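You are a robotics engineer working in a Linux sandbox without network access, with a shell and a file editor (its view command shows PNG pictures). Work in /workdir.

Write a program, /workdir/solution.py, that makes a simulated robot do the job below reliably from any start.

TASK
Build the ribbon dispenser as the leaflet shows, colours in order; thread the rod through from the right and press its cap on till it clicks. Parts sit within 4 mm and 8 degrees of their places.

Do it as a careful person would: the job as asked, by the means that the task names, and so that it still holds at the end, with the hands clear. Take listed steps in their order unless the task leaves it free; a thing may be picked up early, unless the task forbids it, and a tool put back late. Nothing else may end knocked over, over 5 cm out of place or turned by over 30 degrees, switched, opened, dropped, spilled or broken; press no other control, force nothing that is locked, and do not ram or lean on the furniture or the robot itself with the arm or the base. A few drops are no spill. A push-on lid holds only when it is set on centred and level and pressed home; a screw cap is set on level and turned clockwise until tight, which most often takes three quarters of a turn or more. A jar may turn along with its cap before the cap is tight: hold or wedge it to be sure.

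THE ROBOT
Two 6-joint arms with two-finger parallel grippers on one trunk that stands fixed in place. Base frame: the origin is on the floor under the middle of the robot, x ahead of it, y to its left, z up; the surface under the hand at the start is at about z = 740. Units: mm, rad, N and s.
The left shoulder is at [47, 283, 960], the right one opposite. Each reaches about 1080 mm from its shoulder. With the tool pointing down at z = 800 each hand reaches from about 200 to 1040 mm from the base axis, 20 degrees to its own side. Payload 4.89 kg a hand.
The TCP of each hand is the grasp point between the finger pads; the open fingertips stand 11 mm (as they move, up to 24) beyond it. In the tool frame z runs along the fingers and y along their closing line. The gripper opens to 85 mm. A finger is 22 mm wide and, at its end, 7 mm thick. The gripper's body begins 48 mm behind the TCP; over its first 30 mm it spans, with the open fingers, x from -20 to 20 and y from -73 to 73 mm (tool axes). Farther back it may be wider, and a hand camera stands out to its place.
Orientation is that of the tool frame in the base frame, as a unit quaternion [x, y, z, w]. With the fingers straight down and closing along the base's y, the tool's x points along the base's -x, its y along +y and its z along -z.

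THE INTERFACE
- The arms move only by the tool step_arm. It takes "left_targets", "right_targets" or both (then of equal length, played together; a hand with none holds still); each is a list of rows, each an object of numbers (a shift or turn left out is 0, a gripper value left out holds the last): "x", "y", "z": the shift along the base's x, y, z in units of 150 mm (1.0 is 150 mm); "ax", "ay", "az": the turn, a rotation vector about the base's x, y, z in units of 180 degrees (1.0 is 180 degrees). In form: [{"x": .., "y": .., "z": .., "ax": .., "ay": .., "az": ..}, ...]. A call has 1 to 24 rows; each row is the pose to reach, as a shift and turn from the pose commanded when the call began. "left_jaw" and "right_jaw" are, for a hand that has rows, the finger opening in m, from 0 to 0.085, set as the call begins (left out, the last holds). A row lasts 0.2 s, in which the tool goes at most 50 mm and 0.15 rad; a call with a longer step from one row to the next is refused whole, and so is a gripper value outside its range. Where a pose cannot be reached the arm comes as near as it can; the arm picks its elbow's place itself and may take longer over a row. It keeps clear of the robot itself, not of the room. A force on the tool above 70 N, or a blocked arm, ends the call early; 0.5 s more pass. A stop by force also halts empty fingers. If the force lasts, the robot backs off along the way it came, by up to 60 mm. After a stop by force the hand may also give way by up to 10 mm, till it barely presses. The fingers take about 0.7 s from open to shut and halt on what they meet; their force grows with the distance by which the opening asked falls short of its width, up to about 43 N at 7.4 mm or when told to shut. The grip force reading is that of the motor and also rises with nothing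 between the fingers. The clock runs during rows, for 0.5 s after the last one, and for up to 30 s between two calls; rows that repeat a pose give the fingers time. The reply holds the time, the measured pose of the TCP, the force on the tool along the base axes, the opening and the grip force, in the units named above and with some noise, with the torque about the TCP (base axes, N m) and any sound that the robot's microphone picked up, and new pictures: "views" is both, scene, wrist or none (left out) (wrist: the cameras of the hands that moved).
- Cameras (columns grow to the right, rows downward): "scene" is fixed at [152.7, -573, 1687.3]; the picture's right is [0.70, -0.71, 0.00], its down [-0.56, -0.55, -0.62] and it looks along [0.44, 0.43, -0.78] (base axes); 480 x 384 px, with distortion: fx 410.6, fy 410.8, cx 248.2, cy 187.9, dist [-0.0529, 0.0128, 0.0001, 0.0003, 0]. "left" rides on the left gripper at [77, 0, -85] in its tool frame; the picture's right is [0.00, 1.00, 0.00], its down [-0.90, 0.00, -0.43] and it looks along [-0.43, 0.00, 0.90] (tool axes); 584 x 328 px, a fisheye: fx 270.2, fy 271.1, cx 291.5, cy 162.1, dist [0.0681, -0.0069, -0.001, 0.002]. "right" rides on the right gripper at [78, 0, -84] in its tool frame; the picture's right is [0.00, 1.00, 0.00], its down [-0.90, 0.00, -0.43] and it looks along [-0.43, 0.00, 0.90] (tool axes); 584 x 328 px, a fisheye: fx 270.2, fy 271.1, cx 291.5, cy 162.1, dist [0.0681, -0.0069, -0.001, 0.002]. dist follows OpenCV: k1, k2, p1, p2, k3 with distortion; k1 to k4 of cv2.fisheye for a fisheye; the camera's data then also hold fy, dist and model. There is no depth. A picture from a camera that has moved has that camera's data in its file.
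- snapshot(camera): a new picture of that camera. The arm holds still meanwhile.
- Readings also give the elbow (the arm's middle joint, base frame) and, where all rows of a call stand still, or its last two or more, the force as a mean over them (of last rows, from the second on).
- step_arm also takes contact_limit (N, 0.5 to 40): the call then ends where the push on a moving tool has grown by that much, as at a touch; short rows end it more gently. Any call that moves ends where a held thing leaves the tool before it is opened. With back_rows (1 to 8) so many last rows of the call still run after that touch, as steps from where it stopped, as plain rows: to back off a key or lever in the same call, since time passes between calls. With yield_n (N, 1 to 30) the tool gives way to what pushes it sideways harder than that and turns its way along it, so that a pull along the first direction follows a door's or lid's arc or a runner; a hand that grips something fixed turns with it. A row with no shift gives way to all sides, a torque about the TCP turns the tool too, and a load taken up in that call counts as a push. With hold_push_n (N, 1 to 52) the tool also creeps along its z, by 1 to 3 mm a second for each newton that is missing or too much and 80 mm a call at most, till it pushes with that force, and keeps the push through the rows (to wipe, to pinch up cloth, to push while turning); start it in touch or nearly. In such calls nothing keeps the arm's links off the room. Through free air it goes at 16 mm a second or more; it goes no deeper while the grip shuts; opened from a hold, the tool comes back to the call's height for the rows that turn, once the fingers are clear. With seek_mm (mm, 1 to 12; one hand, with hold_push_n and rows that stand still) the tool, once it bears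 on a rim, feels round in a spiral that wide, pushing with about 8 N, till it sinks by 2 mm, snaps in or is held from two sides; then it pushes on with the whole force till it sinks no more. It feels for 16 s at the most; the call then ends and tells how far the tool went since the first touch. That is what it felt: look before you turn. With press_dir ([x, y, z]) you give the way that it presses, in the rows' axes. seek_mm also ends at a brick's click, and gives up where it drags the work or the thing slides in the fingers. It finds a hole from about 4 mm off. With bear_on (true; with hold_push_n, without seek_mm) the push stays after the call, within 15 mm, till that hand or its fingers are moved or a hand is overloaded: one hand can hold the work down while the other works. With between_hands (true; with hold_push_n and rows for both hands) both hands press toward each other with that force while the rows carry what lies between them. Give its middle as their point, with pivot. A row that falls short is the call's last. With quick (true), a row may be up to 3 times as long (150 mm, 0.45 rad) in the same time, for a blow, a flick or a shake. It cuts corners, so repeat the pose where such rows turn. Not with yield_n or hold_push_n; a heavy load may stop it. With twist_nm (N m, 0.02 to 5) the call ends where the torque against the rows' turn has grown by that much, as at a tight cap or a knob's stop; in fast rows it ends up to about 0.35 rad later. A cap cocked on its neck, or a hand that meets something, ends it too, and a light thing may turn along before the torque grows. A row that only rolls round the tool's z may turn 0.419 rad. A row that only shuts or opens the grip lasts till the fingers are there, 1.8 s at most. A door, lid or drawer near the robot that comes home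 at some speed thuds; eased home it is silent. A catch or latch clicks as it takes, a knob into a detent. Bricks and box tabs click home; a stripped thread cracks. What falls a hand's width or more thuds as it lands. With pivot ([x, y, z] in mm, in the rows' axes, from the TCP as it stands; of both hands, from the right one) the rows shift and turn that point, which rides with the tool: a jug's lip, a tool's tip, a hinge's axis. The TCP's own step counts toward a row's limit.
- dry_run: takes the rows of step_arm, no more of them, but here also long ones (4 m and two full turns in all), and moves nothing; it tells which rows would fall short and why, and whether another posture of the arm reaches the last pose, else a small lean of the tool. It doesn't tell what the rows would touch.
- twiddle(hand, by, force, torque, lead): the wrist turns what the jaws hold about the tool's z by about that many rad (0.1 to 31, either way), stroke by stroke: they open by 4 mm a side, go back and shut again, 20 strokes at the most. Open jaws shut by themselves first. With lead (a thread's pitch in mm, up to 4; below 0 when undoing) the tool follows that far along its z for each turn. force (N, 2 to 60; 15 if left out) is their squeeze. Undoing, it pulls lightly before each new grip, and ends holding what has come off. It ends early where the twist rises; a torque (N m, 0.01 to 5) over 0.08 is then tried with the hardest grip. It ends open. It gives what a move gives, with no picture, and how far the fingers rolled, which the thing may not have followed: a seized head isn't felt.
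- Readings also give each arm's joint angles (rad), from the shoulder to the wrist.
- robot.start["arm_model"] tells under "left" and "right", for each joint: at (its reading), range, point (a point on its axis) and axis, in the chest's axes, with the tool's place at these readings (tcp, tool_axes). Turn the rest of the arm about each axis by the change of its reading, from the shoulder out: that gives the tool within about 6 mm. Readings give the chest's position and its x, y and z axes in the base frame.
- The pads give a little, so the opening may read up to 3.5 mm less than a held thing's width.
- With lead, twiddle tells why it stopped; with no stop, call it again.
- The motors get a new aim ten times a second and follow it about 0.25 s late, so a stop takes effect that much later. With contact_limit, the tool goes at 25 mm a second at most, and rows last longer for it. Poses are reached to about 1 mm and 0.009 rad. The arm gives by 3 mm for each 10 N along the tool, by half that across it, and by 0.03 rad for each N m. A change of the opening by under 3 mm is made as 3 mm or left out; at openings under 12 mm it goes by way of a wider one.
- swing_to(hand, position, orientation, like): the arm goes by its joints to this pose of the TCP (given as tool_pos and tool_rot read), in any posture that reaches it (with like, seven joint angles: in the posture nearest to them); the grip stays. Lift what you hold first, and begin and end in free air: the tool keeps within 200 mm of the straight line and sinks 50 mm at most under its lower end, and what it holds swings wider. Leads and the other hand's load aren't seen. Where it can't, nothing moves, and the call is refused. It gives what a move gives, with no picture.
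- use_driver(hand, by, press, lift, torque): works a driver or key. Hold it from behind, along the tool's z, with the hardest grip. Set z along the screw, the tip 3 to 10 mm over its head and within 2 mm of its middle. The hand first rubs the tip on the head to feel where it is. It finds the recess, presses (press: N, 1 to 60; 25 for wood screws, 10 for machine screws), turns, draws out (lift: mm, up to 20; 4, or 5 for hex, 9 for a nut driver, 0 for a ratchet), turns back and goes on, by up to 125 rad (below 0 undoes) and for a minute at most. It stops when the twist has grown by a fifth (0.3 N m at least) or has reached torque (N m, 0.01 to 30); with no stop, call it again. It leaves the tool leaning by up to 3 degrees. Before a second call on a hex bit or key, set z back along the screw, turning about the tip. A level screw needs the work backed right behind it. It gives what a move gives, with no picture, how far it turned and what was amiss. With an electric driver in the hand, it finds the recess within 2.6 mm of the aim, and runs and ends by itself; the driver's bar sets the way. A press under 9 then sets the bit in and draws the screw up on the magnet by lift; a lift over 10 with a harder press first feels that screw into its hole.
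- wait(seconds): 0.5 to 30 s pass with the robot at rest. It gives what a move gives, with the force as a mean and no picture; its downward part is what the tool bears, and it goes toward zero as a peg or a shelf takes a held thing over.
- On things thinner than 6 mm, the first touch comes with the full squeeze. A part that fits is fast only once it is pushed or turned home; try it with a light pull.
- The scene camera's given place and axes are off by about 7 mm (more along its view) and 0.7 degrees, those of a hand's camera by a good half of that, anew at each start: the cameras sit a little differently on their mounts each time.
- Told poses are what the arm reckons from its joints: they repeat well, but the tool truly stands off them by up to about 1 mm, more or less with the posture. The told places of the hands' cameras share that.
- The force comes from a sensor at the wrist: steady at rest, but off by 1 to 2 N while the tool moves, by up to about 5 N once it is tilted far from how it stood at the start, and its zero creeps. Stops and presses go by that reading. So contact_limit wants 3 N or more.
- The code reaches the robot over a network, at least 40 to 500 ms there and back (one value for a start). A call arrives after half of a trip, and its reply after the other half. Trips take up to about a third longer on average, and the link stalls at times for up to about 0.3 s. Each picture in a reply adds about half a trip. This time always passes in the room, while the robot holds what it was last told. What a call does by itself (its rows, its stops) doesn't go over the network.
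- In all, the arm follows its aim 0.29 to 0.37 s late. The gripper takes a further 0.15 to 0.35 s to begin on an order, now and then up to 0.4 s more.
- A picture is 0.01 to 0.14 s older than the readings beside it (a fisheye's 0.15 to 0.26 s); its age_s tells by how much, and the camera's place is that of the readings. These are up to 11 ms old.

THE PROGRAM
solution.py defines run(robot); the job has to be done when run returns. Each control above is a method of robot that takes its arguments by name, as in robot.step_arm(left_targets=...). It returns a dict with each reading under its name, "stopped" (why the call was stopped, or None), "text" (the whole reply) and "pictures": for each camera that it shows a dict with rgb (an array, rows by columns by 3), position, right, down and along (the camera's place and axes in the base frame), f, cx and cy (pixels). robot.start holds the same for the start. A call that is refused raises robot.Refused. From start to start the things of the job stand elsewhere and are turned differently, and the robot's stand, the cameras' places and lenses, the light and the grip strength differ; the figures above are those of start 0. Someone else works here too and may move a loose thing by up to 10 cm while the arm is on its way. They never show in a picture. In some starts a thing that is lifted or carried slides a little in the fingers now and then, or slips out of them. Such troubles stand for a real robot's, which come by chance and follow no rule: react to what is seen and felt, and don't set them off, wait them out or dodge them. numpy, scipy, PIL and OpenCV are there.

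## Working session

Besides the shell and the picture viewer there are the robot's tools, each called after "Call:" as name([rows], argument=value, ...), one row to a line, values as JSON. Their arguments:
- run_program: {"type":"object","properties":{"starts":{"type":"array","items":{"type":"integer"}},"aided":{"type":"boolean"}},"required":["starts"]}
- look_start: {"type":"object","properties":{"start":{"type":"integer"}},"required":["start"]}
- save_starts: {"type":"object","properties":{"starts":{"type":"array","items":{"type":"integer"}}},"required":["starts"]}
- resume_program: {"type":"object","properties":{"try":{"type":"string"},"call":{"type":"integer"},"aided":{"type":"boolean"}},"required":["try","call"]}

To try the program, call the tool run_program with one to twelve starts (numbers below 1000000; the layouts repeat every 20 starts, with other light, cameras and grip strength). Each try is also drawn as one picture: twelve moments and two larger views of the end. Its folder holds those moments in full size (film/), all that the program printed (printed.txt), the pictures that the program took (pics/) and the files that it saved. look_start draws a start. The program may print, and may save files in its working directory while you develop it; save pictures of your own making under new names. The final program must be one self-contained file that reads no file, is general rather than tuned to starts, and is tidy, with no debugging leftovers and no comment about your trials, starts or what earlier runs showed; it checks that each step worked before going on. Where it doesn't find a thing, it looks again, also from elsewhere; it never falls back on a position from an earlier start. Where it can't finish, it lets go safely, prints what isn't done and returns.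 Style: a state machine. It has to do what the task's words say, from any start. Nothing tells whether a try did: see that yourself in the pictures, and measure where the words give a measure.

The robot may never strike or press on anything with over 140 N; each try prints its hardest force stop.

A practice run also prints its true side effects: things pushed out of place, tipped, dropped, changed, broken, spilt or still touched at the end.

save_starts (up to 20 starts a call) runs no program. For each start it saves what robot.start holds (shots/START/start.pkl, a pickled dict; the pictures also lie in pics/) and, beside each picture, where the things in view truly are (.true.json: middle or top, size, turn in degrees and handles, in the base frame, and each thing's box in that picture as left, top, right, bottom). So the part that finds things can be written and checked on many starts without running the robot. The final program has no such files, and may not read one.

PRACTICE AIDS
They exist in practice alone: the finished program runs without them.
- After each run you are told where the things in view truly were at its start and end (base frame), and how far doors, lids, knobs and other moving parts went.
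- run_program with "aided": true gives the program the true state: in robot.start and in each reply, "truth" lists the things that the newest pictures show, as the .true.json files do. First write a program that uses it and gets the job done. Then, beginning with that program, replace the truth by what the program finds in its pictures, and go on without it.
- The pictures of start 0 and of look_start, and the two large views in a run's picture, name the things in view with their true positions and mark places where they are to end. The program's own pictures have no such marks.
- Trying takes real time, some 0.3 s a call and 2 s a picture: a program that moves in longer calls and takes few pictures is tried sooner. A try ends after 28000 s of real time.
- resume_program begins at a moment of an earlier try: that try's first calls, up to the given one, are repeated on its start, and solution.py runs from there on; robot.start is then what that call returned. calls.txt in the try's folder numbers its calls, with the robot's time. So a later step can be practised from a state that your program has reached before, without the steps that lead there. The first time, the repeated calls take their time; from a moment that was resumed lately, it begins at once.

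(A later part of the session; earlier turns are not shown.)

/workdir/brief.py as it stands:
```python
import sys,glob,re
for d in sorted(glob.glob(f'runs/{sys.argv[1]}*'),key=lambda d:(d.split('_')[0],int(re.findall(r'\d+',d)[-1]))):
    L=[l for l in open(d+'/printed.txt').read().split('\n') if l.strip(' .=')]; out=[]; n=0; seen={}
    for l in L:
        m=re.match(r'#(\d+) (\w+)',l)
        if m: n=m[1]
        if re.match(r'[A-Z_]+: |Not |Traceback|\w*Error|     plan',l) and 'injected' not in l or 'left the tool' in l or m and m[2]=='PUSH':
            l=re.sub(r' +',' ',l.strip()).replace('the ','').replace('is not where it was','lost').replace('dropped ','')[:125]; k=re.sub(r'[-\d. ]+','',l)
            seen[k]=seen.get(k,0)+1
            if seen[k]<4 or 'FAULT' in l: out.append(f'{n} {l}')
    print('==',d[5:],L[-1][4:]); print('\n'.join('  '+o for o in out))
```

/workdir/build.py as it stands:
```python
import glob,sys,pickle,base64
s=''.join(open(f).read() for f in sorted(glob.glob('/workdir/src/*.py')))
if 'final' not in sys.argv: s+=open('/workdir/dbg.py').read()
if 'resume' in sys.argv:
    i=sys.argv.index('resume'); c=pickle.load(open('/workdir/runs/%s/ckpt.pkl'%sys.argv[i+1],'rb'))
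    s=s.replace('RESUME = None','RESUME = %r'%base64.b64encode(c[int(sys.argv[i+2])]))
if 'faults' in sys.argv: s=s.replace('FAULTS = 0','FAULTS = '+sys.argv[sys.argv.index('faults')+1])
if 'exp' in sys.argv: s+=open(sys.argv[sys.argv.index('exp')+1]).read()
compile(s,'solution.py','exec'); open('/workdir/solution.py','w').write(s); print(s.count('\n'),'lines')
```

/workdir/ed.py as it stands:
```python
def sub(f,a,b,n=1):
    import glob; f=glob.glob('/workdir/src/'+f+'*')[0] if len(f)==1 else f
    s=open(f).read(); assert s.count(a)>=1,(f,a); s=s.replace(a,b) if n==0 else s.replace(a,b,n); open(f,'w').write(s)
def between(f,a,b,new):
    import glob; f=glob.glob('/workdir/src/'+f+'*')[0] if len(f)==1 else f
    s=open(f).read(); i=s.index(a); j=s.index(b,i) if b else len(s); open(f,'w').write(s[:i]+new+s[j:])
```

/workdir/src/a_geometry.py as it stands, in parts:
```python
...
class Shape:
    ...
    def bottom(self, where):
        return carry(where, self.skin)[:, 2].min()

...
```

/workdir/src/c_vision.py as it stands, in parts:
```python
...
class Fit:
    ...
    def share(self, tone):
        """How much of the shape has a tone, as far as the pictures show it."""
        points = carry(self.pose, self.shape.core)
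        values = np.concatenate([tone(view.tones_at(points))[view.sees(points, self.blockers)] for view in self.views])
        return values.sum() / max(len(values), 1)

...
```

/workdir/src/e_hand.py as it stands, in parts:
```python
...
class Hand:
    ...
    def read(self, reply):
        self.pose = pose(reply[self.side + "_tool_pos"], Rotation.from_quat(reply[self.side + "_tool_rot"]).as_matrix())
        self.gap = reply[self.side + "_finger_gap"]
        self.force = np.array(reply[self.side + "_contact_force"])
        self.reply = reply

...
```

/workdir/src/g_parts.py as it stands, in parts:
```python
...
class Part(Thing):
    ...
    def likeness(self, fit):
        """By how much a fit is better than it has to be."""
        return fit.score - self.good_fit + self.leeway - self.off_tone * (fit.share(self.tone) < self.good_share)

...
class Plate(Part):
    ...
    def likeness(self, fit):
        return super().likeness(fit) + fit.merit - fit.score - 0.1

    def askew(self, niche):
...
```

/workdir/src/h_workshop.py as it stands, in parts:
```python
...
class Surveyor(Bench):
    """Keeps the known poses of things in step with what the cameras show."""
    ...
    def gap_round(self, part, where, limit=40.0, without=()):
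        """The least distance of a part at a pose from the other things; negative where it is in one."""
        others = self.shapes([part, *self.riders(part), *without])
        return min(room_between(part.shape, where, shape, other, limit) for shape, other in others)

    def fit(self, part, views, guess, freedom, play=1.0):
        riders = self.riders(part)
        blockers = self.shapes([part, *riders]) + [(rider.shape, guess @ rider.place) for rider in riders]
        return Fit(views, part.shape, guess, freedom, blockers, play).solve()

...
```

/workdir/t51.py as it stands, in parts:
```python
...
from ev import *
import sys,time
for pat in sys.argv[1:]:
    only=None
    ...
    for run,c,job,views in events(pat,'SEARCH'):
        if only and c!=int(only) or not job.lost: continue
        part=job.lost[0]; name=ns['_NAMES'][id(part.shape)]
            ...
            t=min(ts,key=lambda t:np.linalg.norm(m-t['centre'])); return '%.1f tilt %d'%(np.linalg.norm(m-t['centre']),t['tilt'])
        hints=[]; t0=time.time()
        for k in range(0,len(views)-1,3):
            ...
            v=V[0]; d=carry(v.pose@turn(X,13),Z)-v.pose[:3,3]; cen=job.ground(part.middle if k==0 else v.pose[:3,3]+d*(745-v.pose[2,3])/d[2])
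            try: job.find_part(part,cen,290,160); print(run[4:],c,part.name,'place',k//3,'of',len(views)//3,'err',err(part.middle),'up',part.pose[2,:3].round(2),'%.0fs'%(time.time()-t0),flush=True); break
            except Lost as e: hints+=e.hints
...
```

```bash
cd /workdir && python - <<'E'
import re
s=open('t51.py').read()
s=s.replace("for pat in sys.argv[1:]:","""_settle=Surveyor.settle; LAST=[None]
def settle(self,part,fit): LAST[0]='sc %.2f n%d/%d share %.2f gap %.1f low %.1f'%(fit.score,fit.count,len(part.shape.points),fit.share(part.tone),self.gap_round(part,fit.pose),part.shape.bottom(fit.pose)-740); return _settle(self,part,fit)
Surveyor.settle=settle
for pat in sys.argv[1:]:""").replace("'%.0fs'%(time.time()-t0),flush","LAST[0],'%.0fs'%(time.time()-t0),flush").replace("hints=[]; t0","LAST[0]='niche'; hints=[]; t0")
s=s.replace("if only and c!=int(only) or not job.lost: continue","if only and c!=int(only) or not job.lost or len(views)>12 and not only: continue")
open('t51.py','w').write(s)
E
(timeout 560 python t51.py 025_start55:98 025_start4 025_start60 > /tmp/a.txt 2>&1 &  timeout 560 python t51.py 025_start50 025_start53 025_start54 025_start56 025_start57 025_start58 025_start59 > /tmp/b.txt 2>&1; wait); cat /tmp/a.txt /tmp/b.txt | cut -c1-150
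```

```text
start55 98 divider place 1 of 4 err 138.5 tilt 54 up [1.   0.01 0.06] sc 0.84 n43/226 share 0.98 gap -3.8 low 18.2 80s
start47 175 divider place 0 of 1 err 0.7 tilt 90 up [1. 0. 0.] sc 0.85 n341/226 share 0.62 gap 40.0 low -0.2 25s
start48 166 white roll place 0 of 1 err 2.7 tilt 23 up [0.37 0.   0.93] sc 0.70 n570/688 share 0.86 gap 1.7 low 2.7 2s
start48 276 yellow roll place 0 of 1 err 0.9 tilt 0 up [-0.  0.  1.] sc 0.91 n441/688 share 0.30 gap -1.6 low 12.4 3s
start48 357 rod place 0 of 1 err 1.4 tilt 90 up [-0.  0.  1.] niche 1s
start48 412 cap place 0 of 1 err 0.6 tilt 90 up [1. 0. 0.] sc 0.70 n173/360 share 1.00 gap -2.6 low 11.4 7s
start48 466 guide place 0 of 1 err 1.3 tilt 5 up [0.08 0.03 1.  ] sc 0.72 n1095/620 share 0.94 gap -1.6 low -1.3 4s
start49 154 divider place 0 of 1 err 0.4 tilt 90 up [1. 0. 0.] sc 0.93 n133/226 share 0.90 gap 0.5 low 14.5 17s
start49 253 green roll place 0 of 1 err 0.9 tilt 0 up [-0. -0.  1.] sc 0.97 n422/688 share 0.28 gap -1.1 low 12.9 2s
start49 271 green roll place 0 of 1 err 1.7 tilt 0 up [-0. -0.  1.] sc 0.93 n432/688 share 0.30 gap -1.4 low 12.6 2s
start49 327 red roll place 0 of 1 err 1.2 tilt 0 up [-0. -0.  1.] sc 0.91 n506/688 share 0.29 gap 1.2 low -1.2 2s
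start49 384 yellow roll place 0 of 1 err 0.9 tilt 0 up [-0.  0.  1.] sc 0.88 n499/688 share 0.28 gap 0.4 low -3.1 2s
start49 494 cap place 0 of 1 err 0.4 tilt 0 up [0. 0. 1.] sc 0.77 n165/360 share 0.99 gap 0.4 low 14.4 1s
start60 226 red roll place 0 of 1 err 0.8 tilt 0 up [-0. -0.  1.] sc 0.94 n553/688 share 0.30 gap 29.1 low 1.0 2s
start60 308 purple roll place 0 of 1 err 1.8 tilt 15 up [ 0.25 -0.    0.97] sc 0.89 n562/688 share 0.41 gap 1.1 low 1.5 2s
start60 360 rod place 0 of 1 err 2.8 tilt 94 up [ 0.04 -0.    1.  ] sc 0.61 n444/1008 share 0.73 gap 0.4 low 14.0 24s
start60 412 cap place 0 of 1 err 0.4 tilt 180 up [0. 0. 1.] sc 0.85 n200/360 share 0.86 gap 15.6 low 0.5 1s
start50 85 end plate place 0 of 1 err 3.7 tilt 0 up [ 0. -0.  1.] sc 0.83 n297/297 share 0.98 gap -3.5 low 10.5 32s
start50 274 red roll place 0 of 1 err 1.0 tilt 0 up [-0. -0.  1.] sc 0.88 n424/688 share 0.30 gap -2.1 low 11.9 2s
start50 384 rod place 0 of 1 err 10.8 tilt 87 up [ 0.04 -0.    1.  ] sc 0.61 n384/1008 share 0.66 gap -0.8 low 14.8 21s
start50 469 guide place 0 of 1 err 0.3 tilt 90 up [-0. -1. -0.] sc 0.80 n1007/620 share 0.99 gap 11.8 low -1.0 4s
start53 77 end plate place 0 of 1 err 3.1 tilt 9 up [ 0.01 -0.16  0.99] sc 0.81 n306/297 share 0.95 gap -6.8 low 1.8 31s
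start53 188 divider place 0 of 1 err 1.3 tilt 90 up [1. 0. 0.] sc 0.90 n292/226 share 0.76 gap 0.1 low 14.1 24s
start53 307 red roll place 0 of 1 err 0.5 tilt 0 up [-0. -0.  1.] sc 0.93 n535/688 share 0.35 gap 14.0 low -1.1 2s
start53 392 purple roll place 0 of 1 err 0.8 tilt 180 up [-0. -0.  1.] sc 0.86 n514/688 share 0.35 gap 1.0 low 14.7 2s
start54 212 green roll place 0 of 1 err 1.2 tilt 0 up [-0.  0.  1.] sc 0.94 n518/688 share 0.26 gap 0.8 low 14.8 2s
start54 231 green roll place 0 of 1 err 1.2 tilt 0 up [-0.  0.  1.] sc 0.94 n460/688 share 0.33 gap 0.0 low 14.0 2s
start54 285 red roll place 0 of 1 err 1.0 tilt 0 up [-0. -0.  1.] sc 0.95 n438/688 share 0.33 gap 0.3 low 14.3 2s
start54 368 purple roll place 0 of 1 err 0.6 tilt 0 up [-0.  0.  1.] sc 0.92 n520/688 share 0.34 gap 1.0 low 15.0 2s
start54 449 cap place 0 of 1 err 0.6 tilt 90 up [1. 0. 0.] sc 0.81 n180/360 share 0.99 gap 8.4 low -0.5 7s
start56 118 divider place 0 of 1 err 0.4 tilt 90 up [ 1. -0. -0.] sc 0.80 n304/226 share 0.99 gap -0.0 low -0.2 32s
start56 177 divider place 0 of 1 err 0.4 tilt 90 up [1. 0. 0.] sc 0.86 n243/226 share 0.97 gap 0.7 low -1.7 21s
start56 321 red roll place 0 of 1 err 1.2 tilt 0 up [-0. -0.  1.] sc 0.87 n442/688 share 0.28 gap -2.7 low 11.3 1s
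start56 405 purple roll place 0 of 1 err 0.6 tilt 0 up [-0. -0.  1.] sc 0.88 n457/688 share 0.31 gap 0.0 low 14.0 1s
start56 456 rod place 0 of 1 err 0.7 tilt 90 up [-0.  0.  1.] niche 14s
start56 508 cap place 0 of 1 err 0.5 tilt 90 up [ 1.  0. -0.] sc 0.80 n178/360 share 1.00 gap -0.5 low 13.5 4s
start56 564 guide place 0 of 1 err 0.2 tilt 0 up [ 0.   -0.04  1.  ] sc 0.76 n932/620 share 0.98 gap -0.6 low 21.7 24s
start57 96 divider place 0 of 1 err 0.6 tilt 0 up [0. 0. 1.] niche 29s
start57 112 divider place 0 of 1 err 1.1 tilt 6 up [-0.    0.11  0.99] sc 0.77 n200/226 share 0.77 gap -7.0 low 3.6 18s
start57 154 divider place 0 of 1 err 0.4 tilt 58 up [0.85 0.01 0.52] sc 0.64 n282/226 share 0.95 gap 0.0 low -0.2 30s
start57 406 rod place 0 of 1 err 2.3 tilt 92 up [ 0.04 -0.    1.  ] sc 0.58 n400/1008 share 0.64 gap 0.2 low 14.2 16s
start57 484 guide place 0 of 1 err 0.3 tilt 90 up [-0. -1. -0.] sc 0.80 n875/620 share 1.00 gap 18.8 low -0.8 3s
start58 117 divider place 0 of 1 err 0.7 tilt 90 up [ 1. -0.  0.] sc 0.90 n218/226 share 0.82 gap -0.6 low 15.3 17s
start58 196 divider place 0 of 1 err 0.8 tilt 90 up [1. 0. 0.] sc 0.93 n243/226 share 0.70 gap 0.5 low 14.5 17s
start58 258 white roll place 0 of 1 err 0.8 tilt 0 up [-0. -0.  1.] sc 0.79 n558/688 share 0.90 gap 34.3 low 1.3 1s
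start58 315 green roll place 0 of 1 err 1.8 tilt 151 up [0.48 0.   0.88] sc 0.89 n560/688 share 0.47 gap -1.5 low -0.7 1s
start58 396 yellow roll place 0 of 1 err 2.3 tilt 31 up [ 0.5  -0.    0.86] sc 0.88 n565/688 share 0.36 gap -2.2 low -2.1 1s
start58 448 purple roll place 0 of 1 err 0.6 tilt 0 up [-0.  0.  1.] sc 0.92 n510/688 share 0.35 gap 12.0 low -1.2 1s
start58 500 rod place 0 of 1 err 9.1 tilt 92 up [ 0.14 -0.    0.99] sc 0.61 n307/1008 share 0.83 gap -1.5 low -5.0 15s
start58 552 cap place 0 of 1 err 2.3 tilt 90 up [1. 0. 0.] sc 0.73 n241/360 share 1.00 gap -1.5 low 12.5 5s
start59 211 green roll place 0 of 1 err 1.4 tilt 90 up [ 1. -0. -0.] sc 0.85 n419/688 share 0.87 gap 12.2 low -3.6 10s
start59 263 red roll place 0 of 1 err 1.7 tilt 0 up [-0. -0.  1.] sc 0.95 n516/688 share 0.29 gap 13.9 low -1.0 1s
start59 318 yellow roll place 0 of 1 err 0.7 tilt 0 up [-0.  0.  1.] sc 0.93 n414/688 share 0.29 gap -2.5 low 11.5 1s
start59 403 rod place 0 of 1 err 1.8 tilt 90 up [-0.01 -0.    1.  ] sc 0.58 n455/1008 share 0.72 gap -0.8 low 13.2 15s
start59 457 cap place 0 of 1 err 1.1 tilt 180 up [0. 0. 1.] sc 0.82 n164/360 share 0.86 gap 0.5 low 14.5 1s
start59 534 guide place 0 of 1 err 1.5 tilt 0 up [-0.  0.  1.] niche 1s
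```

```bash
cd /workdir && python - <<'E'
from ed import *
sub('g','''        return super().likeness(fit) + fit.merit - fit.score - 0.1
''','''        """A piece of its outline fits any straight edge, so it needs many edge points to bear it out."""
        return super().likeness(fit) - 0.05 - fit.score * 40 / (fit.count + 40)
''')
E
python build.py; sed -i 's/if only and c!=int(only) or not job.lost or len(views)>12 and not only: continue/if only and c!=int(only) or not job.lost or len(views)>12 and not only or os.environ.get("P") and not isinstance(job.lost[0],Plate): continue/; s/^import sys,time/import sys,time,os/' t51.py
(P=1 python t51.py 025_start55:98 021 > /tmp/a.txt 2>&1 &  P=1 python t51.py 020 > /tmp/b.txt 2>&1; wait); cat /tmp/a.txt /tmp/b.txt | cut -c1-170
```

```text
2335 lines
Still running in the background as job /tmp/bash_jobs.1000/1473de71c66b (pid 9895).
```

```bash
cd /workdir; cat /tmp/bash_jobs.1000/1473de71c66b/rc 2>/dev/null; cat /tmp/a.txt /tmp/b.txt | cut -c1-170; pgrep -af t51
```

```text
0
start55 98 divider MISS [('-0.01', 260, '2.0 tilt 54'), ('-0.02', 265, '1.7 tilt 54'), ('-0.02', 253, '1.1 tilt 54')]
start40 43 end plate place 0 of 1 err 1.1 tilt 90 up [ 1.  0. -0.] sc 0.81 n292/297 share 1.00 gap -1.8 low 12.2 21s
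start41 113 end plate place 0 of 1 err 0.8 tilt 0 up [0. 0. 1.] niche 1s
start43 82 end plate place 0 of 1 err 4.2 tilt 12 up [0.   0.2  0.98] sc 0.81 n300/297 share 0.96 gap 7.3 low 0.4 29s
start43 216 divider place 0 of 1 err 0.9 tilt 0 up [-0. -0.  1.] sc 0.76 n235/226 share 0.90 gap -0.5 low 13.5 24s
start43 260 divider MISS [('-0.05', 53, '12.2 tilt 122'), ('-0.05', 52, '12.7 tilt 122'), ('-0.05', 66, '12.4 tilt 122')]
start43 292 divider MISS [('-0.16', 307, '13.4 tilt 122'), ('-0.16', 307, '13.4 tilt 122'), ('-0.18', 293, '16.9 tilt 122')]
start43 373 divider MISS [('-0.16', 304, '12.8 tilt 122'), ('-0.16', 304, '12.8 tilt 122'), ('-0.16', 306, '13.3 tilt 122')]
start43 399 divider MISS [('-0.03', 66, '12.8 tilt 122'), ('-0.05', 52, '13.1 tilt 122'), ('-0.06', 67, '14.0 tilt 122')]
start44 94 divider place 0 of 1 err 0.5 tilt 0 up [0. 0. 1.] niche 0s
start44 197 divider place 0 of 1 err 0.8 tilt 98 up [ 0.93 -0.34 -0.15] sc 0.80 n355/226 share 0.99 gap -0.1 low 0.1 16s
start44 264 divider place 0 of 1 err 1.3 tilt 7 up [ 0.   -0.12  0.99] sc 0.78 n228/226 share 0.71 gap -9.9 low 12.1 16s
start51 61 end plate place 0 of 1 err 1.2 tilt 92 up [ 0.94  0.34 -0.04] sc 0.83 n464/297 share 1.00 gap -0.7 low 21.3 20s
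start51 126 end plate place 0 of 1 err 0.5 tilt 8 up [-0.   -0.15  0.99] sc 0.85 n306/297 share 0.94 gap -10.6 low 11.4 20s
start52 77 end plate place 0 of 1 err 2.4 tilt 92 up [ 0.98 -0.18 -0.03] sc 0.83 n346/297 share 1.00 gap -2.3 low 11.8 19s
start25 64 end plate place 0 of 1 err 0.8 tilt 0 up [ 0. -0.  1.] niche 1s
start25 88 end plate place 0 of 1 err 0.8 tilt 0 up [ 0. -0.  1.] niche 1s
start25 128 divider place 0 of 2 err 0.5 tilt 36 up [0.6  0.06 0.8 ] sc 0.73 n281/226 share 0.97 gap -2.1 low 19.9 44s
start26 86 end plate place 0 of 1 err 1.4 tilt 90 up [ 0.  1. -0.] sc 0.83 n320/297 share 0.97 gap -1.4 low 20.6 30s
start27 60 end plate place 0 of 1 err 1.0 tilt 66 up [0.91 0.01 0.41] sc 0.88 n402/297 share 0.92 gap -0.7 low -0.9 20s
start27 173 end plate place 0 of 1 err 1.2 tilt 90 up [ 0.  1. -0.] sc 0.88 n318/297 share 0.97 gap -1.1 low 20.9 27s
start27 262 divider place 0 of 1 err 0.8 tilt 90 up [ 1. -0. -0.] sc 0.92 n262/226 share 0.88 gap -0.3 low 13.7 24s
start30 82 end plate place 0 of 1 err 0.3 tilt 90 up [1. 0. 0.] sc 0.84 n343/297 share 1.00 gap 3.9 low -1.4 28s
start30 128 end plate place 0 of 1 err 0.6 tilt 90 up [ 1.  0. -0.] sc 0.87 n338/297 share 1.00 gap -0.9 low 13.1 31s
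start30 246 divider place 1 of 1 err 0.9 tilt 0 up [-0.   -0.01  1.  ] sc 0.72 n220/226 share 0.98 gap 40.0 low -0.6 69s
start31 60 end plate place 0 of 1 err 4.9 tilt 0 up [-0.01 -0.    1.  ] sc 0.79 n327/297 share 0.99 gap -1.5 low 12.5 19s
start31 136 divider place 0 of 1 err 1.9 tilt 5 up [ 0.01 -0.09  1.  ] sc 0.77 n217/226 share 0.82 gap -6.8 low 2.2 1s
start31 169 divider place 0 of 1 err 0.9 tilt 0 up [0. 0. 1.] niche 1s
start31 196 divider place 0 of 1 err 1.4 tilt 0 up [0. 0. 1.] niche 1s
start31 223 divider place 0 of 1 err 1.2 tilt 0 up [0. 0. 1.] niche 1s
start35 127 divider place 0 of 1 err 1.2 tilt 0 up [-0.  0.  1.] sc 0.80 n241/226 share 0.92 gap -0.0 low 14.0 26s
start35 189 divider place 0 of 1 err 1.7 tilt 90 up [ 1. -0.  0.] sc 0.82 n216/226 share 0.93 gap 6.8 low -1.6 21s
```

```bash
cd /workdir && python build.py resume 025_start55 98
```

```text
2335 lines
```

Call:
resume_program(try="025_start55", call=98, aided=true)

```text
start 55: the program ran to its end; ended at 973 s after 199 calls; force stops 0; side effects: none; picture: runs/026_start55/film.png
truly, at the start (base frame, mm): dispenser base middle [555.0, -75.0, 758.0], turned 103.0 degrees; end plate middle [616.0, 306.0, 776.0], turned -82.0 degrees; end plate middle [624.0, 245.0, 776.0], turned -82.0 degrees; plywood divider middle [695.0, 317.0, 773.0], turned -82.0 degrees; plywood divider middle [702.0, 263.0, 773.0], turned -82.0 degrees; plywood divider middle [710.0, 210.0, 773.0], turned -82.0 degrees; plywood divider middle [717.0, 156.0, 773.0], turned -82.0 degrees; taped ribbon roll middle [735.0, -502.0, 764.0], turned -150.0 degrees; taped ribbon roll middle [598.0, -332.0, 766.0], turned -92.0 degrees; taped ribbon roll middle [731.0, -393.0, 766.0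], turned 19.0 degrees; taped ribbon roll middle [579.0, -421.0, 766.0], turned -115.0 degrees; taped ribbon roll middle [728.0, -258.0, 764.0], turned -14.0 degrees; headed rod middle [509.0, -375.0, 768.0], turned -90.0 degrees; ribbon guide middle [625.0, 66.0, 753.0], turned 179.0 degrees; rod cap middle [579.0, 181.0, 764.0], turned 79.0 degrees; divider board middle [622.0, 225.0, 747.0], turned -82.0 degrees
truly, at the end (base frame, mm): dispenser base middle [597.0, -96.0, 758.0], turned -90.0 degrees; end plate middle [605.0, -14.0, 784.0], turned -90.0 degrees; end plate middle [605.0, -178.0, 784.0], turned -90.0 degrees; plywood divider middle [605.0, -144.0, 781.0], turned -90.0 degrees; plywood divider middle [605.0, -112.0, 781.0], turned -90.0 degrees; plywood divider middle [605.0, -79.0, 781.0], turned -90.0 degrees; plywood divider middle [605.0, -48.0, 781.0], turned 89.0 degrees; taped ribbon roll middle [735.0, -502.0, 764.0], turned -150.0 degrees; taped ribbon roll middle [598.0, -332.0, 766.0], turned -92.0 degrees; taped ribbon roll middle [731.0, -393.0, 766.0], turned 19.0 degrees; taped ribbon roll middle [579.0, -421.0, 766.0], turned -115.0 degrees; taped ribbon roll middle [728.0, -258.0, 764.0], turned -14.0 degrees; headed rod middle [509.0, -375.0, 768.0], turned -90.0 degrees; ribbon guide middle [625.0, 66.0, 753.0], turned 179.0 degrees; rod cap middle [579.0, 181.0, 764.0], turned 79.0 degrees; ribbon board middle [611.0, -377.0, 755.0], turned -92.0 degrees
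uide
END calls 199 real 804 cpu 329 clock 972.6
                                                                                                                                                                                                                                                                                                                                                                                                                                                                                                                                                                                                                                                                                                                                                                                                                                                                                                                                                                                                                                                                                                                                                                                                                                                                                                                                                                                                                                                                                                                                                                                                                                                                                                                                                                                                                                                                                                                                                                                                                                                                                                                                                                                                                                                                                                                                                                                                                                                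                                                                                                  .
```

```bash
cd /workdir && python brief.py 026 | cut -c1-170; tail -3 runs/026_start55/printed.txt | cut -c1-100
```

```text
== 026_start55 calls 199 real 804 cpu 329 clock 972.6
  0 SEARCH: divider is nowhere on table
  68 plan: hold 83 left merit -12 up [0.81 0.01 0.59] spot [553. 385. 742.]
  85 plan: hold 72 left merit -12 up [ 1. -0. 0.] spot None
  163 LOCATE: too few places for right camera
  165 LOCATE: too few places for right camera
  167 LOCATE: too few places for right camera
  197 Not done: white roll, green roll, red roll, yellow roll, purple roll, rod, cap, guide
Not done: white roll, green roll, red roll, yellow roll, purple roll, rod, cap, guide
END calls 199 real 804 cpu 329 clock 972.6
                                                                                                    
```

```bash
cd /workdir && ls && wc -l src/*.py
```

```text
brief.py
build.py
cal.pkl
cam0.py
dbg.py
dev.py
e1.py
e2.py
e3.py
e4.py
ed.py
ev.py
ex
mk.sh
mock.py
moved.py
p.py
pics
replay.py
runs
shots
solution.py
src
src_019
src_020
src_021
src_old
start0
summ.py
t1.py
t10.py
t11.py
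t12.py
t13.py
t14.py
t15.py
t16.py
t17.py
t18.py
t19.py
t2.py
t20.py
t21.py
t22.py
t23.py
t24.py
t25.py
t26.py
t27.py
t28.py
t3.py
t30.py
t31.py
t32.py
t33.py
t34.py
t35.py
t36.py
t37.py
t38.py
t39.py
t4.py
t40.py
t41.py
t42.py
t43.py
t44.py
t45.py
t46.py
t47.py
t48.py
t49.py
t5.py
t50.py
t51.py
t6.py
t7.py
t8.py
t9.py
tools.py
v
   227 src/a_geometry.py
   143 src/b_shapes.py
   262 src/c_vision.py
   220 src/d_search.py
   209 src/e_hand.py
   144 src/f_bench.py
   247 src/g_parts.py
   433 src/h_workshop.py
   338 src/i_job.py
  2223 total
```

```bash
cd /workdir && cat src/e_*.py src/f_*.py
```

```text
# ====================================================================== one arm

class Setback(Exception):
    """A step did not work. The state machine decides how to go on."""


class Lost(Setback):
    """A thing is not where it was thought to be."""

    def __init__(self, thing, hints=()):
        super().__init__(f"the {thing.name} is not where it was")
        self.thing, self.hints = thing, list(hints)  # fits that were not good enough to be it


class NoWay(Setback):
    """No clear way leads to a pose."""


def lean(degrees):
    """Fingers down, tilted so that the camera rises (above zero) or sinks (below zero)."""
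    return turn(Y, degrees) @ DOWN


def straight(start, goal, step, step_degrees=7.5):
    """Poses along the straight way from start to goal, without the start."""
    way = goal[:3, 3] - start[:3, 3]
    spin = Rotation.from_matrix(goal[:3, :3] @ start[:3, :3].T).as_rotvec()
    count = int(np.ceil(max(np.linalg.norm(way) / step, np.degrees(np.linalg.norm(spin)) / step_degrees, 1)))
    return [pose(start[:3, 3] + way * k / count, Rotation.from_rotvec(spin * k / count).as_matrix() @ start[:3, :3])
            for k in range(1, count + 1)]


class Hand:
    """One arm with its gripper and camera."""

    UPPER_ARM, FOREARM, SIDE_STEP, WRIST_STEP, TOOL_LENGTH = 425.0, 392.0, 127.0, 100.0, 242.0
    ROLL_RANGE, GIRTH = 175.0, 53.0

    def __init__(self, robot, side):
        self.robot, self.side = robot, side
        self.sign = 1 if side == "left" else -1
        self.shoulder = np.add(robot.start["chest position"], robot.start["arm_model"][side]["point"][0])
        self.home = shift(500, self.sign * 480, TABLE_Z + 300) @ DOWN
        self.camera = Camera()
        self.partner = self.load = None
        self.unloaded = np.zeros(3)  # the force read just before the load was taken
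        self.read(robot.start)
        self.aim, self.doubt = self.pose, 1.0  # the pose that the arm was last told, and the variance of that guess

    def read(self, reply):
        self.pose = pose(reply[self.side + "_tool_pos"], Rotation.from_quat(reply[self.side + "_tool_rot"]).as_matrix())
        self.gap = reply[self.side + "_finger_gap"]
        self.force = np.array(reply[self.side + "_contact_force"])
        self.reply = reply

    @property
    def gripper(self):
        return gripper_shape(round(self.gap)), self.pose

    @property
    def parked(self):
        return apart(self.aim, self.home)[0] < 10

    @property
    def idle(self):
        """Whether it hangs over the work with nothing in it."""
        return not self.load and not self.parked

    # ---- kinematics

    def wrist(self, position, direction):
        """The wrist's centre, the normal of the arm's plane and the middle wrist axis, for a tool point and axis."""
        centre = position - self.TOOL_LENGTH * direction
        out = centre - self.shoulder
        side = np.clip(self.sign * self.SIDE_STEP / np.hypot(out[0], out[1]), -1, 1)
        azimuth = np.arctan2(out[1], out[0]) + np.arcsin(side)
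        normal = np.array([-np.sin(azimuth), np.cos(azimuth), 0])
        return centre, normal, unit(np.cross(direction, normal))

    def roll(self, tool):
        """The angle of the last joint."""
        axis = self.wrist(tool[:3, 3], tool[:3, 2])[2]
        return np.degrees(np.arctan2(np.cross(axis, tool[:3, 0]) @ tool[:3, 2], -axis @ tool[:3, 0]))

    def posture(self, tool):
        """How well a pose is within reach (above zero: reached), and the middles of balls round wrist and forearm."""
        centre, normal, axis = self.wrist(tool[:3, 3], tool[:3, 2])
        joint = centre - self.WRIST_STEP * axis + self.sign * self.SIDE_STEP * normal
        out = joint - self.shoulder
        span = np.linalg.norm(out)
        along = min((span ** 2 + self.UPPER_ARM ** 2 - self.FOREARM ** 2) / (2 * span), self.UPPER_ARM)
        aside = np.sqrt(self.UPPER_ARM ** 2 - along ** 2)
        elbow = self.shoulder + along * unit(out) + aside * unit(np.cross(out, normal))
        fold = angle_between(tool[:3, 2], joint - elbow)
        bend = abs(90 - angle_between(tool[:3, 2], normal))
        ease = min(self.UPPER_ARM + self.FOREARM - 8 - span, span - 260,
                   3 * min(self.ROLL_RANGE - 6 - abs(self.roll(tool)), 75 - bend, 140 - fold))
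        housings = ((centre, tool[:3, 2]), (centre - self.WRIST_STEP * axis, axis), (joint, normal))
        balls = [middle + offset * way for middle, way in housings for offset in (-30, 30)]
        balls += [joint + (elbow - joint) * share for share in np.arange(0.1, 1, 0.15)]
        return ease, np.array(balls)

    def sweep(self, start, goal, step=42.0):
        """Like a straight way, but the last joint turns evenly, so that it never has to pass its stops."""
        rolls = self.roll(start), self.roll(goal)
        tilt = untwist(swing(start[:3, 2], goal[:3, 2]))
        count = max(len(straight(start, goal, step)), int(abs(rolls[1] - rolls[0]) / 9))
        while True:
            poses = []
            for share in np.arange(1, count + 1) / count:
                position = start[:3, 3] + share * (goal[:3, 3] - start[:3, 3])
                direction = twist(tilt * share)[:3, :3] @ start[:3, 2]
                spin = turn(-direction, rolls[0] + share * (rolls[1] - rolls[0]))[:3, :3]
                x_axis = spin @ -self.wrist(position, direction)[2]
                poses.append(pose(position, np.c_[x_axis, np.cross(direction, x_axis), direction]))
            if max(apart(a, b)[1] for a, b in zip([start] + poses, poses)) < 8.2 or count > 150:
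                return poses
            count += 1 + count // 6

    def way(self, start, goal):
        """With a load, the way that turns it least, if the wrist can follow that; else a sweep."""
        poses = straight(start, goal, 42)
        rolls = [self.roll(tool) for tool in [start] + poses]
        if self.load and abs(np.diff(rolls)).max() < 15 and all(self.posture(tool)[0] > 0 for tool in poses):
            return poses
        return self.sweep(start, goal)

    # ---- moving

    def send(self, poses, jaw=None, **options):
        """One call of the arm. Returns why it was stopped, or None."""
        rows = []
        for target in poses:
            way = (target[:3, 3] - self.aim[:3, 3]) / 150
            spin = Rotation.from_matrix(target[:3, :3] @ self.aim[:3, :3].T).as_rotvec() / np.pi
            rows.append(dict(zip(("x", "y", "z", "ax", "ay", "az"), map(float, np.r_[way, spin]))))
        options[self.side + "_targets"] = rows
        if jaw is not None:
            options[self.side + "_jaw"] = jaw / 1000
        moved = apart(self.aim, poses[-1])[0] > 4
        self.read(self.robot.step_arm(**options))
        self.partner.read(self.reply)
        if self.reply["stopped"] and apart(self.partner.aim, self.partner.pose)[0] > 1:
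            self.partner.aim, self.partner.doubt = self.partner.pose, 4.0
        stopped = self.reply["stopped"]
        distance, angle = apart(self.pose, poses[-1])
        if stopped and "row's line" in stopped:
            way = [step for a, b in zip([self.aim] + poses, poses) for step in straight(a, b, 0.2)]
            self.aim = min(way, key=lambda step: np.linalg.norm((step - self.pose)[:3, 3]))
        elif stopped or distance > 15 or angle > 6:
            self.aim, self.doubt = self.pose, 4.0
        else:
            self.aim = poses[-1]
            if moved and not options.get("contact_limit"):
                gain = self.doubt / (self.doubt + 0.2)
                self.aim = self.aim @ twist(gain * untwist(inverse(self.aim) @ self.pose))
                self.doubt = (1 - gain) * self.doubt + 0.01
        for hand in (self, self.partner):
            if hand.load and f"({hand.side} hand): the held thing left the tool" in str(stopped):
                raise Setback(f"the {hand.load.name} slipped out of the fingers")
        return stopped

    def follow(self, poses, jaw=None, **options):
        for first in range(0, len(poses), 20):
            if self.send(poses[first:first + 20], jaw, **options):
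                return self.reply["stopped"]
            jaw = None
        return None

    def go(self, poses, jaw=None):
        """A move through free air."""
        stopped = self.follow(poses, jaw)
        if stopped or apart(self.pose, poses[-1])[0] > 8:
            raise Setback(f"the {self.side} arm did not get through ({stopped or 'fell short'})")

    def slide(self, goal, step=20.0, jaw=None):
        self.go(straight(self.aim, goal, step), jaw)

    def rise(self, height, step=15.0):
        self.slide(shift(z=height) @ self.aim, step)

    def feel(self, goal, limit, step=2.0):
        """A straight move that ends at a touch. Returns by how much it stayed short of the goal."""
        way = unit(goal[:3, 3] - self.aim[:3, 3])
        self.follow(straight(self.aim, goal, step), contact_limit=limit)
        return (goal[:3, 3] - self.pose[:3, 3]) @ way

    def rub(self, across, along):
        """Bears lightly on the rim that the load has met and circles over it, so that the load can sink in."""
        centre = shift(z=-1.5) @ self.aim
        circles = [min(1, (21 - k) / 8) * (np.sin(k) * across + np.cos(k) * along) for k in range(22)]
        self.send([shift(*offset) @ centre for offset in circles] + [centre])

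    def wiggle(self):
        """A dying sway that leaves a held part in the middle of its play."""
        centre = self.aim
        sways = [centre @ flat(0.5 * size, size, 0, 0) for size in (1.6, -1.3, 1.0, -0.7)]
        sways += [centre @ turn(Z, size) for size in (2.2, -1.8, 1.4, -1.0, 0.6, 0)]
        self.send([sway for sway in sways for _ in range(2)])

    def grip(self, opening):
        self.send([self.aim] * 6, opening)

    def look(self):
        self.send([self.aim] * 2, views="wrist")
        pictures = self.reply["pictures"] or self.robot.snapshot(camera=self.side)["pictures"]
        return View(pictures[self.side], self.camera, self.gap)


# ====================================================================== what is where, and how to get there

class Bench:
    """Both hands and all known things, with collision checks and ways between poses."""

    def __init__(self, robot):
        self.left, self.right = Hand(robot, "left"), Hand(robot, "right")
        self.left.partner, self.right.partner = self.right, self.left
        self.things, self.boards, self.lost = [], [], []
        self.front = None  # the table's near edge

    def shapes(self, without=()):
        return [(thing.shape, thing.pose) for thing in self.things if thing not in without and thing not in self.lost]

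    def riders(self, carrier):
        return [thing for thing in self.things if carrier is not None and thing.parent is carrier]

    def off_boards(self, points):
        """How far points lie outside the boards' outlines; negative over a board."""
        local = np.array([carry(inverse(board.pose), points)[..., :2] for board in self.boards])
        return (abs(local) - BOARD_HALF).max(-1).min(0)

    def inland(self, points):
        """How far points lie behind the table's near edge."""
        return points[..., 0] - np.polyval(self.front, points[..., 1])

    def ground(self, point):
        """The point of the table or of a board under a point."""
        return np.r_[point[:2], TABLE_Z + BOARD_TOP * (self.off_boards(point) < 0)]

    def room(self, hand, tool, gap=None, without=(), limit=30.0):
        """The least clearance of an arm, its gripper and its load at a pose, up to a limit."""
        gripper = gripper_shape(round(hand.gap if gap is None else gap))
        movers = [(gripper, tool)]
        if hand.load and hand.load not in without:
            movers.append((hand.load.shape, tool @ hand.load.place))
        other, girth, obstacles = hand.partner, Hand.GIRTH, self.shapes([hand.load, *self.riders(hand.load), *without])
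        balls = hand.posture(tool)[1]
        limit = min(limit, balls[:, 2].min() - girth - TABLE_Z)
        if other not in without:
            other_balls = other.posture(other.pose)[1]
            limit = min(limit, np.linalg.norm(balls[:, None] - other_balls, axis=2).min() - 2 * girth - 15)
            limit = gripper.distance(carry(inverse(tool), other_balls), limit + girth) - girth
            obstacles.append(other.gripper)
        for shape, where in movers:
            limit = min(limit, carry(where, shape.skin)[:, 2].min() - TABLE_Z)
        for shape, where in obstacles:
            limit = shape.distance(carry(inverse(where), balls), limit + girth) - girth
            for mover, mover_pose in movers:
                limit = room_between(mover, mover_pose, shape, where, limit)
        return limit

    def route(self, hand, goal, gap, margin, brink=120.0):
        """The lowest way to a pose that keeps a margin, except near ends that are themselves tighter."""
        ends = [(end[:3, 3], self.room(hand, end, gap, limit=margin)) for end in (hand.aim, goal)]
        if ends[1][1] < 2:
            return None

        def clear(tool):
            wanted = min(room + 0.2 * np.linalg.norm(tool[:3, 3] - end) for end, room in ends)
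            return self.room(hand, tool, gap, limit=margin) >= min(margin, wanted) - 1

        for stops in self.detours(hand, goal, brink):
            poses = [way for a, b in zip([hand.aim] + stops, stops) for way in hand.way(a, b)]
            if all(hand.posture(way)[0] > -5 for way in poses) \
                    and all(clear(way) for a, b in zip([hand.aim] + poses, poses) for way in straight(a, b, 22)):
                return poses
        return None

    def make_way(self, hand, poses, gap=None, margin=15):
        """Parks the other hand if it is free and too near to any of these poses."""
        other = hand.partner
        if other.idle and any(self.room(hand, tool, gap, self.things) < margin for tool in poses):
            self.park(other)

    def travel(self, hand, goal, jaw=None):
        """Takes a hand to a pose. The other hand makes way if it has to and can."""
        gap, other = max(hand.gap, jaw or 0), hand.partner
        if goal is not hand.home:
            self.make_way(hand, [goal], gap, 20)
        poses = self.route(hand, goal, gap, 14)
        if poses is None and other.idle and goal is not hand.home:
            self.park(other)
            poses = self.route(hand, goal, gap, 14)
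        poses = poses or self.route(hand, goal, gap, 7) or self.route(hand, goal, gap, 7, -np.inf)
        if poses is None:
            raise NoWay(f"no clear way for the {hand.side} hand")
        hand.go(poses, jaw)

    def detours(self, hand, goal, brink):
        """Lists of stops, from low to high. None draws a load nearer to the table's edge than the brink."""
        yield [goal]
        start = hand.aim
        for height in TABLE_Z + np.array([100, 130, 170, 220, 290, 370]):
            up, over = (shift(z=max(0, height - end[2, 3])) @ end for end in (start, goal))
            yield [up, over, goal]
            sweep = hand.sweep(up, over)
            via = sweep[len(sweep) // 2]
            most = max(0, self.inland(via[:3, 3]) - brink) if hand.load else np.inf
            for back in sorted({min(60, most), min(via[0, 3] - 560, most)} - {0}, key=abs):
                yield [up, shift(x=-back) @ via, over, goal]

    def park(self, hand):
        if not hand.parked:
            self.travel(hand, hand.home)

    # ---- looking

    def look(self, hand):
        view = hand.look()
        view.blockers = [hand.partner.gripper]
        return view

    def viewpoint(self, point, yaw, tilt, distance):
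        """The tool pose from which a point appears in the part of the picture that the fingers leave free."""
        rotation = turn(Z, yaw) @ lean(tilt)
        camera = rotation @ CAMERA_IN_TOOL
        return shift(*(point - carry(camera @ turn(X, 13), distance * Z))) @ rotation

    def look_at(self, hand, point, yaw=0.0, tilt=0.0, distance=220.0):
        """A picture of a point, from the feasible pose that is nearest to the wanted one."""
        changes = product((0, -20, 20, -45, 45, -80, 80), (0, -15, 15, -30), (0, 50, 110, 200))
        choices = [(abs(dyaw) + 1.5 * abs(dtilt) + 0.6 * more, yaw + dyaw, tilt + dtilt, distance + more)
                   for dyaw, dtilt, more in changes]
        jaw = None if hand.load else 85
        for _, *choice in sorted(choices):
            tool = self.viewpoint(point, *choice)
            if hand.posture(tool)[0] > 10 and self.room(hand, tool, jaw) >= 20:
                with suppress(NoWay):
                    self.travel(hand, tool, jaw)
                    return self.look(hand)
        raise NoWay(f"no place for the {hand.side} camera")

    def look_round(self, hand, point, angles, distance):
        """Pictures of a point from those of some yaws and tilts that can be reached; two at the least."""
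        views = []
        for yaw, tilt in angles:
            with suppress(NoWay):
                views.append(self.look_at(hand, point, yaw, tilt, distance))
        if len(views) < 2:
            raise NoWay(f"too few places for the {hand.side} camera")
        return views
```

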